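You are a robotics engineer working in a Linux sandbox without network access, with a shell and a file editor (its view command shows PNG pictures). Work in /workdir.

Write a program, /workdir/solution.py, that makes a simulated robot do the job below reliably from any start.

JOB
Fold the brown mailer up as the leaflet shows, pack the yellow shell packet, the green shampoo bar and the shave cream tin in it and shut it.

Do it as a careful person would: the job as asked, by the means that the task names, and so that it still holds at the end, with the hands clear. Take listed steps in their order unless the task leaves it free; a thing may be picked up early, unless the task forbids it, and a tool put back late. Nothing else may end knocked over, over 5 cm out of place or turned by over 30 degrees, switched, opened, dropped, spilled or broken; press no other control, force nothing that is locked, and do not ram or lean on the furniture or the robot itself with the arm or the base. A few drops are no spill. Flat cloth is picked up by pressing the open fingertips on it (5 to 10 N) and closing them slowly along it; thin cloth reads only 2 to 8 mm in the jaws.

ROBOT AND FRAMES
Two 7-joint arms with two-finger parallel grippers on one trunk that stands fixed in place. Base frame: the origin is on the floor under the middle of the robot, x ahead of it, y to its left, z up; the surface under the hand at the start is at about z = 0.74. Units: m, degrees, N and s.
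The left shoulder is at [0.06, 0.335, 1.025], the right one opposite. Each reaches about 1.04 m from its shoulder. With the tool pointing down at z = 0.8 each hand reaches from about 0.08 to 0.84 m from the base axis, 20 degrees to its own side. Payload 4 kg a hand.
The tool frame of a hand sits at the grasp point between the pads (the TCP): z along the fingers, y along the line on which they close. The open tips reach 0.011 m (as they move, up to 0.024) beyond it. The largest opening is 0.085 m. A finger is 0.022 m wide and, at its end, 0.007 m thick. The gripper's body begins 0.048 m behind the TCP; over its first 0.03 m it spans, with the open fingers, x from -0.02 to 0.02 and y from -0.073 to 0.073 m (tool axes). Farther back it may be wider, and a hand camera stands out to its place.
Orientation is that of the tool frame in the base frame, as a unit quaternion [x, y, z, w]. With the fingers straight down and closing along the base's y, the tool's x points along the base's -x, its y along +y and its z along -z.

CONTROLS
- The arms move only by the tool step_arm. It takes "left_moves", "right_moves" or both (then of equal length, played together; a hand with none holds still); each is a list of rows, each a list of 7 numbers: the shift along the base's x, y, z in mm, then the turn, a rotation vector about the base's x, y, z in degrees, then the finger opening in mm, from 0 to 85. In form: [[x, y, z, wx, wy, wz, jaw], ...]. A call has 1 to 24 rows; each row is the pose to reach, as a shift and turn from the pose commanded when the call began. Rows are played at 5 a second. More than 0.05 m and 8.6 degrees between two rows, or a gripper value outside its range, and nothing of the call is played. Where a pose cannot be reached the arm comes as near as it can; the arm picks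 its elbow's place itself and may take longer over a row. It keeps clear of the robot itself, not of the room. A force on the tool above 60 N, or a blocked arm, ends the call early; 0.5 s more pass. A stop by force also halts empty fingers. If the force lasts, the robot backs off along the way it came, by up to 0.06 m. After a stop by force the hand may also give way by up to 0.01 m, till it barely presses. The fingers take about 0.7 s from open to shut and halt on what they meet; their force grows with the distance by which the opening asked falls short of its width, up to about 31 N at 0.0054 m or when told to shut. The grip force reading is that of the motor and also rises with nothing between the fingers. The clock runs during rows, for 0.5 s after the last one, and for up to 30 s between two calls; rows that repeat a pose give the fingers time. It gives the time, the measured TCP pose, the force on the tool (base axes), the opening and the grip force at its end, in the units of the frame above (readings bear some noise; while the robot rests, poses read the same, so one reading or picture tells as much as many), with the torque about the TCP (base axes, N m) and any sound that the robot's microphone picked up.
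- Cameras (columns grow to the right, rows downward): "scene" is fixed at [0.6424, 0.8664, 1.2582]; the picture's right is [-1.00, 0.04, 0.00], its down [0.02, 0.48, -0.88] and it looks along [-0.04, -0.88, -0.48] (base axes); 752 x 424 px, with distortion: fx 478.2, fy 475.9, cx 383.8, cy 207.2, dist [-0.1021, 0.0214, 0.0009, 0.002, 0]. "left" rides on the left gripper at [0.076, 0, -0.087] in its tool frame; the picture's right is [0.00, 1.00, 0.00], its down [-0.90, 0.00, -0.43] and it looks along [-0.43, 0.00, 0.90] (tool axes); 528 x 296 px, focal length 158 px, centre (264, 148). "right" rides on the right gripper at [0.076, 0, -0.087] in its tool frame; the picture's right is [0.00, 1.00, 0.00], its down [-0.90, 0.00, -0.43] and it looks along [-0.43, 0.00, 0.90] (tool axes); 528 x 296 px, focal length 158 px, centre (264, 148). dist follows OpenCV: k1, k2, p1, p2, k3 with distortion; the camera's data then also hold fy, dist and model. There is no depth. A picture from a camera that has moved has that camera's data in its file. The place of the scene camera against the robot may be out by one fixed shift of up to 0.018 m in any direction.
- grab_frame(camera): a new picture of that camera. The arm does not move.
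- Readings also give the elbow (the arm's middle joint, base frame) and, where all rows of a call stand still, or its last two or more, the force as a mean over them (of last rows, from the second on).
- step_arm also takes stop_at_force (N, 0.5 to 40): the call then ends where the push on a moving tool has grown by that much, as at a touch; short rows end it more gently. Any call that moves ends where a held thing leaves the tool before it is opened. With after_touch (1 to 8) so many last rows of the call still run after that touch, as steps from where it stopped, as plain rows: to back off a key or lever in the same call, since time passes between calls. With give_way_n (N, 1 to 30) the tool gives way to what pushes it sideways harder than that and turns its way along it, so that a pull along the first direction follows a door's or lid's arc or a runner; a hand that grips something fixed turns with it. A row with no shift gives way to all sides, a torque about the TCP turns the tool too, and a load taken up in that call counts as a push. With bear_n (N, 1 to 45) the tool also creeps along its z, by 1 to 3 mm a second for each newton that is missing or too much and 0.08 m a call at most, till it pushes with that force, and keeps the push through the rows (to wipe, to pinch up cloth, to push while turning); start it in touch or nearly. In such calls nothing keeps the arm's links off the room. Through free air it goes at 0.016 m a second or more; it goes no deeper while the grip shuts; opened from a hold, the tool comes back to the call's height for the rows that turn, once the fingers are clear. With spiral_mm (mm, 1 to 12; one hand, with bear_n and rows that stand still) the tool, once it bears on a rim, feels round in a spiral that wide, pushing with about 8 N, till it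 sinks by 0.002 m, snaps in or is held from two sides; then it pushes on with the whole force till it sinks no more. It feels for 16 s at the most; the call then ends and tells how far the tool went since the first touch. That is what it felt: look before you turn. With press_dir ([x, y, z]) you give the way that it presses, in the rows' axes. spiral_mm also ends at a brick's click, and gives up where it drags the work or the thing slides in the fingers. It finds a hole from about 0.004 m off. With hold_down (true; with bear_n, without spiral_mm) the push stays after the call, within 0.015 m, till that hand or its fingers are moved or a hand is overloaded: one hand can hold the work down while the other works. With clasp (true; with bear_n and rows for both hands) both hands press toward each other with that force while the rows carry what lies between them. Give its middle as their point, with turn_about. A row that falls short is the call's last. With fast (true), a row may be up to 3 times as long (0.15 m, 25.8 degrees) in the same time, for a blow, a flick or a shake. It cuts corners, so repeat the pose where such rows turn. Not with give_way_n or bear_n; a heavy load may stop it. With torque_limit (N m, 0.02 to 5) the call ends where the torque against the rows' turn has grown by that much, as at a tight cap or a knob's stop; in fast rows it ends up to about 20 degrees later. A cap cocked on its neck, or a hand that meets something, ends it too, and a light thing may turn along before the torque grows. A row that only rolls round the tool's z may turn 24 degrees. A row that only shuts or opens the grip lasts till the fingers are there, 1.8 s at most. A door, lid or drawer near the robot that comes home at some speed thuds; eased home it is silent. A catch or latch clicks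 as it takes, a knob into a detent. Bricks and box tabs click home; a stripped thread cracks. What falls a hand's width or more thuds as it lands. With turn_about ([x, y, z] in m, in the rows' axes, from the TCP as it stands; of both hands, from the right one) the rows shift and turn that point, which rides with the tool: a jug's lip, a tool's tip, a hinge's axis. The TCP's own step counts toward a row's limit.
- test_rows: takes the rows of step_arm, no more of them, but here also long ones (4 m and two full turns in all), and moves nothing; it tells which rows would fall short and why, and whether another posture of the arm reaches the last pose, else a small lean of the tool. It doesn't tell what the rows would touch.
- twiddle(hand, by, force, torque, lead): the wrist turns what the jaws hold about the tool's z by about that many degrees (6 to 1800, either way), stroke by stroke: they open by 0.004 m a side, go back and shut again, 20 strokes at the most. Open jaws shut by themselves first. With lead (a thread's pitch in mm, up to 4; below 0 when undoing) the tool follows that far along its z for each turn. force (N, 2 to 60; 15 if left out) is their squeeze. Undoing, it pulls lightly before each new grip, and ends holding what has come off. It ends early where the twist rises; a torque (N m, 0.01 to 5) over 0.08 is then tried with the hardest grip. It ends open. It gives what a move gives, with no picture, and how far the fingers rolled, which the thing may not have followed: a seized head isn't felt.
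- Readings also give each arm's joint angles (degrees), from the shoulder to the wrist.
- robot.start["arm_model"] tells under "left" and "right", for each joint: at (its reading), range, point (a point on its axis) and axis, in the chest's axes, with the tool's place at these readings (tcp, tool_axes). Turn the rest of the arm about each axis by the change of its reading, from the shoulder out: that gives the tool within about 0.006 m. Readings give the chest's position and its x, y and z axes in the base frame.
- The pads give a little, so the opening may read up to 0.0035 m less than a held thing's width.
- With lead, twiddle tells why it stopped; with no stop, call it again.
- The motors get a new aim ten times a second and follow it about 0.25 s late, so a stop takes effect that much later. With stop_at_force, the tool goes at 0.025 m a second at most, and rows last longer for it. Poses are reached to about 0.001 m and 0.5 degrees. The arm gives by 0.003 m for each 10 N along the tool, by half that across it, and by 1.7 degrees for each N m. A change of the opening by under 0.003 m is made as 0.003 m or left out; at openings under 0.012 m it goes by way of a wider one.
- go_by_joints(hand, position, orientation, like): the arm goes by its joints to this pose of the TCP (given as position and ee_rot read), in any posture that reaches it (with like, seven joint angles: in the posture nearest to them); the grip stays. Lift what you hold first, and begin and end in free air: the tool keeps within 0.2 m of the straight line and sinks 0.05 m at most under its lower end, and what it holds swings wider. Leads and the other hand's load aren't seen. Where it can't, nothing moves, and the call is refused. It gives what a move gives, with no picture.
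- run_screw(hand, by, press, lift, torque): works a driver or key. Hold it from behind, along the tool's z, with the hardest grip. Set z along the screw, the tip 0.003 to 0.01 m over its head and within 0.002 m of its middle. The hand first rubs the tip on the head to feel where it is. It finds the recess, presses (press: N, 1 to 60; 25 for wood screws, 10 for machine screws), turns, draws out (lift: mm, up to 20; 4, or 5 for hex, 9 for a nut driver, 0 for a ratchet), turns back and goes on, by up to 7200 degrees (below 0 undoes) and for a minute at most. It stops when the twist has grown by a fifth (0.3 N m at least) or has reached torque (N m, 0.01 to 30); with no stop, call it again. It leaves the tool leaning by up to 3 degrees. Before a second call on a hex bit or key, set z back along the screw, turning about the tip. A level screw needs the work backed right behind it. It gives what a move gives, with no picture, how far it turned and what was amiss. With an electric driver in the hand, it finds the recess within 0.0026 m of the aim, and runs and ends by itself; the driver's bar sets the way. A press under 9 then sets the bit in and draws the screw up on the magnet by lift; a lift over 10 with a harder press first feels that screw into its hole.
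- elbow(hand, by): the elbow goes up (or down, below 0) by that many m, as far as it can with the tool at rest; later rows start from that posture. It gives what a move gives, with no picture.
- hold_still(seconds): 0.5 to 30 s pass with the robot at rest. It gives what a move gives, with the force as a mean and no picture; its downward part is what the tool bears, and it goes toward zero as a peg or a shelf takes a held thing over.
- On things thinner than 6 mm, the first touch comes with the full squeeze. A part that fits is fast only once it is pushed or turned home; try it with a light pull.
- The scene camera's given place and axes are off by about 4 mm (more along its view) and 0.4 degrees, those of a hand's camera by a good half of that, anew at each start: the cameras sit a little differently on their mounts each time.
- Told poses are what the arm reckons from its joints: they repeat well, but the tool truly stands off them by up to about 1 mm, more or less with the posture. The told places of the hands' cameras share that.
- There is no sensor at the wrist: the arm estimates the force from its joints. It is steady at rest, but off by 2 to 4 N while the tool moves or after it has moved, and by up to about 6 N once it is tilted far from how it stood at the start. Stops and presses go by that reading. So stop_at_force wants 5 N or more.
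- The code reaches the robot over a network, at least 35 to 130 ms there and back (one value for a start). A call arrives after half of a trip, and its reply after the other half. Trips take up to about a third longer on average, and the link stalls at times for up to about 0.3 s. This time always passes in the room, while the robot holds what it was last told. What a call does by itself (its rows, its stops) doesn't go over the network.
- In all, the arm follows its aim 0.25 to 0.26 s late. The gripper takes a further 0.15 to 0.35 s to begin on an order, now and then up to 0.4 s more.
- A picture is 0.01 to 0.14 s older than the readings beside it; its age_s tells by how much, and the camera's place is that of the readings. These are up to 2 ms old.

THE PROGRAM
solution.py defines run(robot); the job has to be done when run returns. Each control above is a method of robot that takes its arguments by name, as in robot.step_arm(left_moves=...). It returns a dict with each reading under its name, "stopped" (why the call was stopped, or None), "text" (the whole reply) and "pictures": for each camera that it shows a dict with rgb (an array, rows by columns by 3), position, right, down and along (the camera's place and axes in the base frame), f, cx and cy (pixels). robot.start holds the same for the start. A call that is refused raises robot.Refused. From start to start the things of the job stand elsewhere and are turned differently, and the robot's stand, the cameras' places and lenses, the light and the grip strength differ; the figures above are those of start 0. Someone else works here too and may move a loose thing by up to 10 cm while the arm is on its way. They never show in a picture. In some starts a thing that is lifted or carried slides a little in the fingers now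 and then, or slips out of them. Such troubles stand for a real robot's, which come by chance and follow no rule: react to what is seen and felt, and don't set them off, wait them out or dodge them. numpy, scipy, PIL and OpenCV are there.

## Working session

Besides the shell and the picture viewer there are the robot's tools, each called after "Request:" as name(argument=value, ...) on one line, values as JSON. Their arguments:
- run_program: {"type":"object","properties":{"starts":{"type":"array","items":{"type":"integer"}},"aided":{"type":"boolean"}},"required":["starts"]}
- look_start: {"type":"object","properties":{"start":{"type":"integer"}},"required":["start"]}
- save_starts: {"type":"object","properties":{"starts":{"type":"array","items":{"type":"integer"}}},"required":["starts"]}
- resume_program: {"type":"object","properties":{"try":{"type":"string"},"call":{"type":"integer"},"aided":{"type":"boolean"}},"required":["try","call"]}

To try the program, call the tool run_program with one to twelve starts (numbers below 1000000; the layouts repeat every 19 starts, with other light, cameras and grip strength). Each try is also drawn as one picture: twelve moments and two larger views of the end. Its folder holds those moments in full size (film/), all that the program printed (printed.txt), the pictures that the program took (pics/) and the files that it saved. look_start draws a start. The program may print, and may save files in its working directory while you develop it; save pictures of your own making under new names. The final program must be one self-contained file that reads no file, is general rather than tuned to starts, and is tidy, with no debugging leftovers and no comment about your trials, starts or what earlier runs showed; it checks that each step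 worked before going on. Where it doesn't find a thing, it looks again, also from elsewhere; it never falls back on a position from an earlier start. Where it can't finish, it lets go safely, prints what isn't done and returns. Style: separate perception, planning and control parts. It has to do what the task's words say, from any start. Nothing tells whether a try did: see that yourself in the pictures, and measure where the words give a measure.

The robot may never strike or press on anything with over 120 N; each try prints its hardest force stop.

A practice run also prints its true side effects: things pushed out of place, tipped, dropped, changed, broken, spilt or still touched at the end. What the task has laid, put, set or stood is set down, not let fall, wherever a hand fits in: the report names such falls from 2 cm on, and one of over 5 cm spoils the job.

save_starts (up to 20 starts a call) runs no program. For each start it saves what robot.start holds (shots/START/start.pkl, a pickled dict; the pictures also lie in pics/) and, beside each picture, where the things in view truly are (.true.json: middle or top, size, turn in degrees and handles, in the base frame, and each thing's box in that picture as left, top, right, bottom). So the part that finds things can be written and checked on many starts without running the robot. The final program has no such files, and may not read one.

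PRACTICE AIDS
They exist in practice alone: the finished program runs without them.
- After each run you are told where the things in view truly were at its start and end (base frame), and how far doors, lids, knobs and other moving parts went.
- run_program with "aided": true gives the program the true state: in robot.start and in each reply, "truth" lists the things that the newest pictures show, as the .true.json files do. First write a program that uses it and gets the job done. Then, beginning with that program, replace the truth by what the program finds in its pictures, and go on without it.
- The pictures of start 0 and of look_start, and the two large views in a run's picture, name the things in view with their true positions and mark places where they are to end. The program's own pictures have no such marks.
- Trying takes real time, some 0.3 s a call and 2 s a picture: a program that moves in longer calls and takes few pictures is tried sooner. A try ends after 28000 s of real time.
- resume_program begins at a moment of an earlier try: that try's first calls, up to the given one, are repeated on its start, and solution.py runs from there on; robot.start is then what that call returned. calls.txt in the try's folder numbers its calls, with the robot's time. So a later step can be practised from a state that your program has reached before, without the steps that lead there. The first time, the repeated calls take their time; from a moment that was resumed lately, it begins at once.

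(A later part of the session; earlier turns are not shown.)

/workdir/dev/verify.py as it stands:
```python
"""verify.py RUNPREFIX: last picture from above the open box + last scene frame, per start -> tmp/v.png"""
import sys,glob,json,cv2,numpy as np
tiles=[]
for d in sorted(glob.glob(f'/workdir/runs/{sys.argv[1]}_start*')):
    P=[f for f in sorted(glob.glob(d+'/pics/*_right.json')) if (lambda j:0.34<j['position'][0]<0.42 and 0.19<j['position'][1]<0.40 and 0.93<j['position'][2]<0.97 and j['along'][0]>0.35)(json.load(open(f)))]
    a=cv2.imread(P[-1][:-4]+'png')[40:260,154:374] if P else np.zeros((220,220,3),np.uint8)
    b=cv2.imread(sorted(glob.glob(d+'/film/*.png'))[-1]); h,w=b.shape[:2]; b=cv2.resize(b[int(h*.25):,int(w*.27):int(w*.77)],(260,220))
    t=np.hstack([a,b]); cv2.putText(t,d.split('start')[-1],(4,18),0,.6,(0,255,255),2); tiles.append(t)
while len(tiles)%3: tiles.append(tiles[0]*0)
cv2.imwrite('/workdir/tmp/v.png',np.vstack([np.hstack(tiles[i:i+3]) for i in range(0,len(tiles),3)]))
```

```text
truly, at the start (base frame, m): brown mailer middle [0.408, 0.309, 0.741], turned -58.0 degrees; yellow shell packet middle [0.352, -0.115, 0.756], turned 77.0 degrees; brown mailer inside top [0.411, 0.311, 0.743], turned -58.0 degrees; green shampoo bar middle [0.43, -0.133, 0.756], turned 77.0 degrees; shave cream tin middle [0.508, -0.152, 0.756], turned 77.0 degrees; brown goods board middle [0.43, -0.133, 0.744], turned 77.0 degrees; brown mailer right inner wall middle [0.519, 0.13, 0.741], turned to 0.0 degrees (shut 90.0, open 0.0); brown mailer right wall top middle [0.499, 0.162, 0.741], turned to 0.0 degrees (shut 90.0, open 0.0); brown mailer back wall middle [0.488, 0.359, 0.741], turned to -0.0 degrees (shut 90.0, open 0.0); brown mailer right outer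 wall middle [0.479, 0.195, 0.741], turned to -0.0 degrees (shut 90.0, open 0.0); brown mailer right back ear middle [0.551, 0.255, 0.741], turned to 0.0 degrees (shut 90.0, open 0.0); brown mailer front wall middle [0.328, 0.259, 0.741], turned to 0.0 degrees (shut 90.0, open 0.0); brown mailer right front ear middle [0.393, 0.157, 0.741], turned to -0.0 degrees (shut 90.0, open 0.0); brown mailer lid middle [0.567, 0.408, 0.741], turned to -0.0 degrees (shut 90.0, open 0.0); brown mailer right lid wing middle [0.627, 0.312, 0.741], turned to 0.0 degrees (shut 90.0, open 0.0); brown mailer left back ear middle [0.423, 0.461, 0.741], turned to 0.0 degrees (shut 90.0, open 0.0)
truly, at the end (base frame, m): brown mailer middle [0.468, 0.229, 0.741], turned -93.0 degrees; brown mailer right wall top middle [0.462, 0.134, 0.813], turned to 89.4 degrees (shut 90.0, open 0.0); brown mailer right outer wall middle [0.462, 0.13, 0.777], turned to 89.6 degrees (shut 90.0, open 0.0); brown mailer right lid wing middle [0.464, 0.144, 0.784], turned to 95.6 degrees (shut 90.0, open 0.0); brown mailer right inner wall middle [0.463, 0.138, 0.778], turned to 90.0 degrees (shut 90.0, open 0.0); brown mailer left wall top middle [0.473, 0.324, 0.813], turned to 86.1 degrees (shut 90.0, open 0.0); brown mailer left outer wall middle [0.473, 0.327, 0.777], turned to 89.6 degrees (shut 90.0, open 0.0); brown mailer left lid wing middle [0.473, 0.312, 0.784], turned to 97.0 degrees (shut 90.0, open 0.0); brown mailer lid middle [0.468, 0.229, 0.81], turned to 91.2 degrees (shut 90.0, open 0.0); brown mailer front wall middle [0.408, 0.232, 0.777], turned to 89.3 degrees (shut 90.0, open 0.0); brown mailer tuck flap middle [0.411, 0.232, 0.776], turned to 88.4 degrees (shut 90.0, open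 0.0); brown mailer back wall middle [0.526, 0.226, 0.777], turned to 91.1 degrees (shut 90.0, open 0.0); brown goods board middle [0.43, -0.133, 0.744], turned 77.0 degrees; teal t-shirt middle [0.611, 0.793, 0.772], its own corners (two of the hem, then the upper outer ends) [[0.615, 0.714, 0.741], [0.607, 0.786, 0.741], [0.709, 0.842, 0.741], [0.534, 0.738, 0.741]], the middle of its top edge [0.634, 0.877, 0.745], 20% lying open
truly, parts that move: brown mailer right inner wall turns from 90 (shut) to 0 (open) degrees: 0 at the start, 0 to 109.6 on the way, 90 at the end; brown mailer right wall top turns from 90 (shut) to 0 (open) degrees: 0 at the start, -0.5 to 99.2 on the way, 89.4 at the end; brown mailer back wall turns from 90 (shut) to 0 (open) degrees: -0 at the start, -0 to 162.1 on the way, 91.1 at the end; brown mailer right outer wall turns from 90 (shut) to 0 (open) degrees: -0 at the start, -0 to 90.4 on the way, 89.6 at the end; brown mailer right back ear turns from 90 (shut) to 0 (open) degrees: 0 at the start, -77.3 to 144 on the way, 89.5 at the end; brown mailer front wall turns from 90 (shut) to 0 (open) degrees: 0 at the start, 0 to 163.1 on the way, 89.3 at the end; brown mailer right front ear turns from 90 (shut) to 0 (open) degrees: -0 at the start, -78.8 to 144.4 on the way, 89.5 at the end; brown mailer lid turns from 90 (shut) to 0 (open) degrees: -0 at the start, -13 to 91.3 on the way, 91.2 at the end
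The mailer is folded, packed and shut.

start 263004: the program ran to its end; ended at 820 s after 458 calls; force stops 0; side effects: none; picture: runs/070_start263004/film.png
truly, at the start (base frame, m): brown mailer middle [0.436, 0.178, 0.741], turned -111.0 degrees; yellow shell packet middle [0.576, -0.319, 0.756], turned 154.0 degrees; brown mailer inside top [0.439, 0.176, 0.743], turned -111.0 degrees; green shampoo bar middle [0.611, -0.247, 0.756], turned 154.0 degrees; shave cream tin middle [0.646, -0.175, 0.756], turned 154.0 degrees; brown mailer back wall middle [0.524, 0.143, 0.741], turned to -0.0 degrees (shut 90.0, open 0.0); brown mailer lid middle [0.61, 0.109, 0.741], turned to -0.0 degrees (shut 90.0, open 0.0); brown mailer right back ear middle [0.478, 0.031, 0.741], turned to 0.0 degrees (shut 90.0, open 0.0); brown goods board middle [0.611, -0.247, 0.744], turned 154.0 degrees; brown mailer right lid wing middle [0.569, 0.004, 0.741], turned to 0.0 degrees (shut 90.0, open 0.0); brown mailer left back ear middle [0.567, 0.257, 0.741], turned to 0.0 degrees (shut 90.0, open 0.0); brown mailer left lid wing middle [0.652, 0.215, 0.741], turned to 0.0 degrees (shut 90.0, open 0.0); brown mailer right outer wall middle [0.387, 0.053, 0.741], turned to -0.0 degrees (shut 90.0, open 0.0); brown mailer tuck flap middle [0.693, 0.077, 0.741], turned to -0.0 degrees (shut 90.0, open 0.0); brown mailer left outer wall middle [0.485, 0.302, 0.741], turned to -0.0 degrees (shut 90.0, open 0.0); brown mailer right wall top middle [0.373, 0.017, 0.741], turned to 0.0 degrees (shut 90.0, open 0.0)
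truly, at the end (base frame, m): brown mailer middle [0.462, 0.226, 0.741], turned -93.0 degrees; brown mailer right wall top middle [0.457, 0.131, 0.812], turned to 93.6 degrees (shut 90.0, open 0.0); brown mailer right outer wall middle [0.456, 0.128, 0.777], turned to 89.6 degrees (shut 90.0, open 0.0); brown mailer right lid wing middle [0.459, 0.143, 0.784], turned to 97.0 degrees (shut 90.0, open 0.0); brown mailer right inner wall middle [0.457, 0.135, 0.777], turned to 85.8 degrees (shut 90.0, open 0.0); brown mailer left wall top middle [0.468, 0.321, 0.812], turned to 92.9 degrees (shut 90.0, open 0.0); brown mailer left outer wall middle [0.468, 0.325, 0.777], turned to 89.6 degrees (shut 90.0, open 0.0); brown mailer left lid wing middle [0.469, 0.31, 0.784], turned to 97.6 degrees (shut 90.0, open 0.0); brown mailer lid middle [0.463, 0.226, 0.81], turned to 91.2 degrees (shut 90.0, open 0.0); brown mailer front wall middle [0.403, 0.23, 0.777], turned to 89.3 degrees (shut 90.0, open 0.0); brown mailer tuck flap middle [0.406, 0.23, 0.776], turned to 88.4 degrees (shut 90.0, open 0.0); brown mailer back wall middle [0.521, 0.223, 0.777], turned to 91.1 degrees (shut 90.0, open 0.0); teal t-shirt middle [0.71, 0.693, 0.772], its own corners (two of the hem, then the upper outer ends) [[0.715, 0.614, 0.741], [0.707, 0.686, 0.741], [0.809, 0.743, 0.741], [0.634, 0.638, 0.741]], the middle of its top edge [0.733, 0.777, 0.745], 20% lying open; brown goods board middle [0.611, -0.247, 0.744], turned 154.0 degrees
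truly, parts that move: brown mailer back wall turns from 90 (shut) to 0 (open) degrees: -0 at the start, -0 to 162 on the way, 91.1 at the end; brown mailer lid turns from 90 (shut) to 0 (open) degrees: -0 at the start, -13.1 to 91.3 on the way, 91.2 at the end; brown mailer right back ear turns from 90 (shut) to 0 (open) degrees: 0 at the start, -76.6 to 146.3 on the way, 89.5 at the end; brown mailer right lid wing turns from 90 (shut) to 0 (open) degrees: 0 at the start, -1.2 to 166.7 on the way, 97 at the end; brown mailer left back ear turns from 90 (shut) to 0 (open) degrees: 0 at the start, -76.6 to 148.1 on the way, 89.5 at the end; brown mailer left lid wing turns from 90 (shut) to 0 (open) degrees: 0 at the start, -12.8 to 166.5 on the way, 97.6 at the end; brown mailer right outer wall turns from 90 (shut) to 0 (open) degrees: -0 at the start, -0.1 to 90.4 on the way, 89.6 at the end; brown mailer tuck flap turns from 90 (shut) to 0 (open) degrees: -0 at the start, -0 to 119.4 on the way, 88.4 at the end
The mailer is folded, packed and shut.

start 590377: the program ran to its end; ended at 790 s after 454 calls; force stops 0; side effects: none; picture: runs/070_start590377/film.png
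truly, at the start (base frame, m): brown mailer middle [0.408, 0.309, 0.741], turned -58.0 degrees; yellow shell packet middle [0.352, -0.115, 0.756], turned 77.0 degrees; brown mailer inside top [0.411, 0.311, 0.743], turned -58.0 degrees; green shampoo bar middle [0.43, -0.133, 0.756], turned 77.0 degrees; shave cream tin middle [0.508, -0.152, 0.756], turned 77.0 degrees; brown goods board middle [0.43, -0.133, 0.744], turned 77.0 degrees; brown mailer right inner wall middle [0.519, 0.13, 0.741], turned to 0.0 degrees (shut 90.0, open 0.0); brown mailer right wall top middle [0.499, 0.162, 0.741], turned to 0.0 degrees (shut 90.0, open 0.0); brown mailer right front ear middle [0.393, 0.157, 0.741], turned to -0.0 degrees (shut 90.0, open 0.0); brown mailer right outer wall middle [0.479, 0.195, 0.741], turned to -0.0 degrees (shut 90.0, open 0.0); brown mailer back wall middle [0.488, 0.359, 0.741], turned to -0.0 degrees (shut 90.0, open 0.0); brown mailer front wall middle [0.328, 0.259, 0.741], turned to 0.0 degrees (shut 90.0, open 0.0); brown mailer left back ear middle [0.423, 0.461, 0.741], turned to 0.0 degrees (shut 90.0, open 0.0); brown mailer left outer wall middle [0.337, 0.423, 0.741], turned to -0.0 degrees (shut 90.0, open 0.0); brown mailer right back ear middle [0.551, 0.255, 0.741], turned to 0.0 degrees (shut 90.0, open 0.0); brown mailer lid middle [0.567, 0.408, 0.741], turned to -0.0 degrees (shut 90.0, open 0.0)
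truly, at the end (base frame, m): brown mailer right wall top middle [0.463, 0.13, 0.812], turned to 93.6 degrees (shut 90.0, open 0.0); brown mailer right outer wall middle [0.463, 0.127, 0.777], turned to 89.6 degrees (shut 90.0, open 0.0); brown mailer right lid wing middle [0.464, 0.142, 0.784], turned to 97.3 degrees (shut 90.0, open 0.0); brown mailer right inner wall middle [0.463, 0.134, 0.777], turned to 85.9 degrees (shut 90.0, open 0.0); brown mailer left wall top middle [0.461, 0.321, 0.812], turned to 93.7 degrees (shut 90.0, open 0.0); brown mailer left outer wall middle [0.461, 0.324, 0.777], turned to 89.6 degrees (shut 90.0, open 0.0); brown mailer left lid wing middle [0.463, 0.309, 0.784], turned to 97.4 degrees (shut 90.0, open 0.0); brown mailer lid middle [0.462, 0.226, 0.81], turned to 91.2 degrees (shut 90.0, open 0.0); brown mailer front wall middle [0.403, 0.225, 0.777], turned to 89.3 degrees (shut 90.0, open 0.0); brown mailer tuck flap middle [0.406, 0.225, 0.776], turned to 88.4 degrees (shut 90.0, open 0.0); brown mailer back wall middle [0.521, 0.226, 0.777], turned to 91.0 degrees (shut 90.0, open 0.0); brown goods board middle [0.43, -0.133, 0.744], turned 77.0 degrees; teal t-shirt middle [0.611, 0.793, 0.772], its own corners (two of the hem, then the upper outer ends) [[0.615, 0.714, 0.741], [0.607, 0.786, 0.741], [0.709, 0.842, 0.741], [0.534, 0.738, 0.741]], the middle of its top edge [0.634, 0.877, 0.745], 20% lying open
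truly, parts that move: brown mailer right inner wall turns from 90 (shut) to 0 (open) degrees: 0 at the start, 0 to 108.6 on the way, 85.9 at the end; brown mailer right wall top turns from 90 (shut) to 0 (open) degrees: 0 at the start, -0.3 to 99.4 on the way, 93.6 at the end; brown mailer right front ear turns from 90 (shut) to 0 (open) degrees: -0 at the start, -78.8 to 143.3 on the way, 89.5 at the end; brown mailer right outer wall turns from 90 (shut) to 0 (open) degrees: -0 at the start, -0 to 90.4 on the way, 89.6 at the end; brown mailer back wall turns from 90 (shut) to 0 (open) degrees: -0 at the start, -0 to 162.2 on the way, 91 at the end; brown mailer front wall turns from 90 (shut) to 0 (open) degrees: 0 at the start, 0 to 163.4 on the way, 89.3 at the end; brown mailer left back ear turns from 90 (shut) to 0 (open) degrees: 0 at the start, -77.4 to 146.7 on the way, 89.5 at the end; brown mailer left outer wall turns from 90 (shut) to 0 (open) degrees: -0 at the start, -0 to 90.4 on the way, 89.6 at the end
The mailer is folded, packed and shut.

start 871942: the program ran to its end; ended at 784 s after 443 calls; force stops 0; side effects: none; picture: runs/070_start871942/film.png
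truly, at the start (base frame, m): brown mailer middle [0.409, 0.266, 0.741], turned -100.0 degrees; yellow shell packet middle [0.535, -0.149, 0.756], turned 99.0 degrees; brown mailer inside top [0.413, 0.265, 0.743], turned -100.0 degrees; green shampoo bar middle [0.614, -0.136, 0.756], turned 99.0 degrees; shave cream tin middle [0.693, -0.123, 0.756], turned 99.0 degrees; brown mailer back wall middle [0.503, 0.25, 0.741], turned to -0.0 degrees (shut 90.0, open 0.0); brown mailer left back ear middle [0.522, 0.369, 0.741], turned to 0.0 degrees (shut 90.0, open 0.0); brown goods board middle [0.614, -0.136, 0.744], turned 99.0 degrees; brown mailer left outer wall middle [0.432, 0.398, 0.741], turned to -0.0 degrees (shut 90.0, open 0.0); brown mailer lid middle [0.594, 0.234, 0.741], turned to -0.0 degrees (shut 90.0, open 0.0); brown mailer right back ear middle [0.481, 0.13, 0.741], turned to 0.0 degrees (shut 90.0, open 0.0); brown mailer front wall middle [0.317, 0.282, 0.741], turned to -0.0 degrees (shut 90.0, open 0.0); brown mailer left lid wing middle [0.614, 0.345, 0.741], turned to 0.0 degrees (shut 90.0, open 0.0); brown mailer left wall top middle [0.439, 0.436, 0.741], turned to 0.0 degrees (shut 90.0, open 0.0); brown mailer right outer wall middle [0.387, 0.134, 0.741], turned to -0.0 degrees (shut 90.0, open 0.0); brown mailer left front ear middle [0.338, 0.401, 0.741], turned to -0.0 degrees (shut 90.0, open 0.0)
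truly, at the end (base frame, m): brown mailer middle [0.465, 0.229, 0.741], turned -94.0 degrees; brown mailer right wall top middle [0.459, 0.134, 0.812], turned to 90.4 degrees (shut 90.0, open 0.0); brown mailer right outer wall middle [0.459, 0.13, 0.777], turned to 89.6 degrees (shut 90.0, open 0.0); brown mailer right lid wing middle [0.461, 0.144, 0.784], turned to 95.2 degrees (shut 90.0, open 0.0); brown mailer right inner wall middle [0.459, 0.137, 0.777], turned to 89.0 degrees (shut 90.0, open 0.0); brown mailer left wall top middle [0.471, 0.324, 0.813], turned to 84.1 degrees (shut 90.0, open 0.0); brown mailer left outer wall middle [0.472, 0.327, 0.777], turned to 89.6 degrees (shut 90.0, open 0.0); brown mailer left inner wall middle [0.471, 0.32, 0.778], turned to 95.2 degrees (shut 90.0, open 0.0); brown mailer left lid wing middle [0.472, 0.312, 0.784], turned to 98.0 degrees (shut 90.0, open 0.0); brown mailer lid middle [0.465, 0.229, 0.81], turned to 91.2 degrees (shut 90.0, open 0.0); brown mailer front wall middle [0.406, 0.232, 0.777], turned to 89.3 degrees (shut 90.0, open 0.0); brown mailer tuck flap middle [0.409, 0.232, 0.776], turned to 88.4 degrees (shut 90.0, open 0.0); brown mailer back wall middle [0.523, 0.225, 0.777], turned to 91.1 degrees (shut 90.0, open 0.0); brown goods board middle [0.614, -0.136, 0.744], turned 99.0 degrees; teal t-shirt middle [0.71, 0.793, 0.772], its own corners (two of the hem, then the upper outer ends) [[0.715, 0.714, 0.741], [0.707, 0.786, 0.741], [0.809, 0.843, 0.741], [0.634, 0.738, 0.741]], the middle of its top edge [0.733, 0.877, 0.745], 20% lying open
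truly, parts that move: brown mailer back wall turns from 90 (shut) to 0 (open) degrees: -0 at the start, -0 to 162.4 on the way, 91.1 at the end; brown mailer left back ear turns from 90 (shut) to 0 (open) degrees: 0 at the start, -77.9 to 146.4 on the way, 89.5 at the end; brown mailer left outer wall turns from 90 (shut) to 0 (open) degrees: -0 at the start, -0 to 90.3 on the way, 89.6 at the end; brown mailer lid turns from 90 (shut) to 0 (open) degrees: -0 at the start, -14.2 to 91.3 on the way, 91.2 at the end; brown mailer right back ear turns from 90 (shut) to 0 (open) degrees: 0 at the start, -77.9 to 147 on the way, 89.5 at the end; brown mailer front wall turns from 90 (shut) to 0 (open) degrees: -0 at the start, -0 to 163.1 on the way, 89.3 at the end; brown mailer left lid wing turns from 90 (shut) to 0 (open) degrees: 0 at the start, -10.1 to 168 on the way, 98 at the end; brown mailer left wall top turns from 90 (shut) to 0 (open) degrees: 0 at the start, -0.4 to 99.4 on the way, 84.1 at the end
The mailer is folded, packed and shut.
```

```bash
cd /workdir && cmp solution.py tmp/final_v2.py && echo same && python3 dev/verify.py 070
grep -H -v "^The mailer is folded" runs/070_*/printed.txt
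```

```text
same
runs/070_start213/printed.txt:Trying to pack the green shampoo bar: what was carried has left the fingers.
runs/070_start214/printed.txt:Trying to pack the green shampoo bar: what was carried has left the fingers.
```

View /workdir/tmp/v.png

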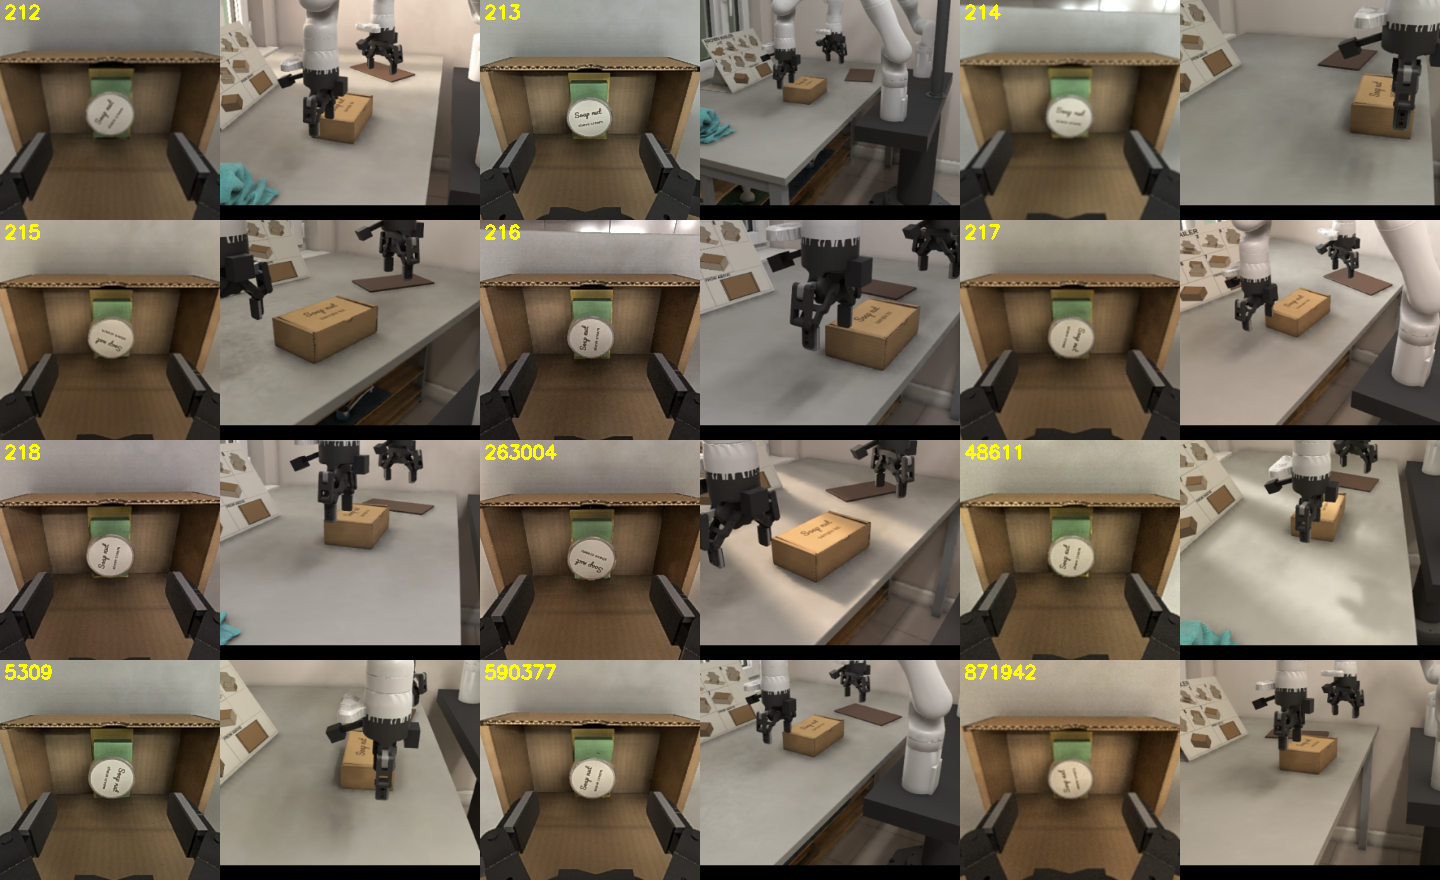

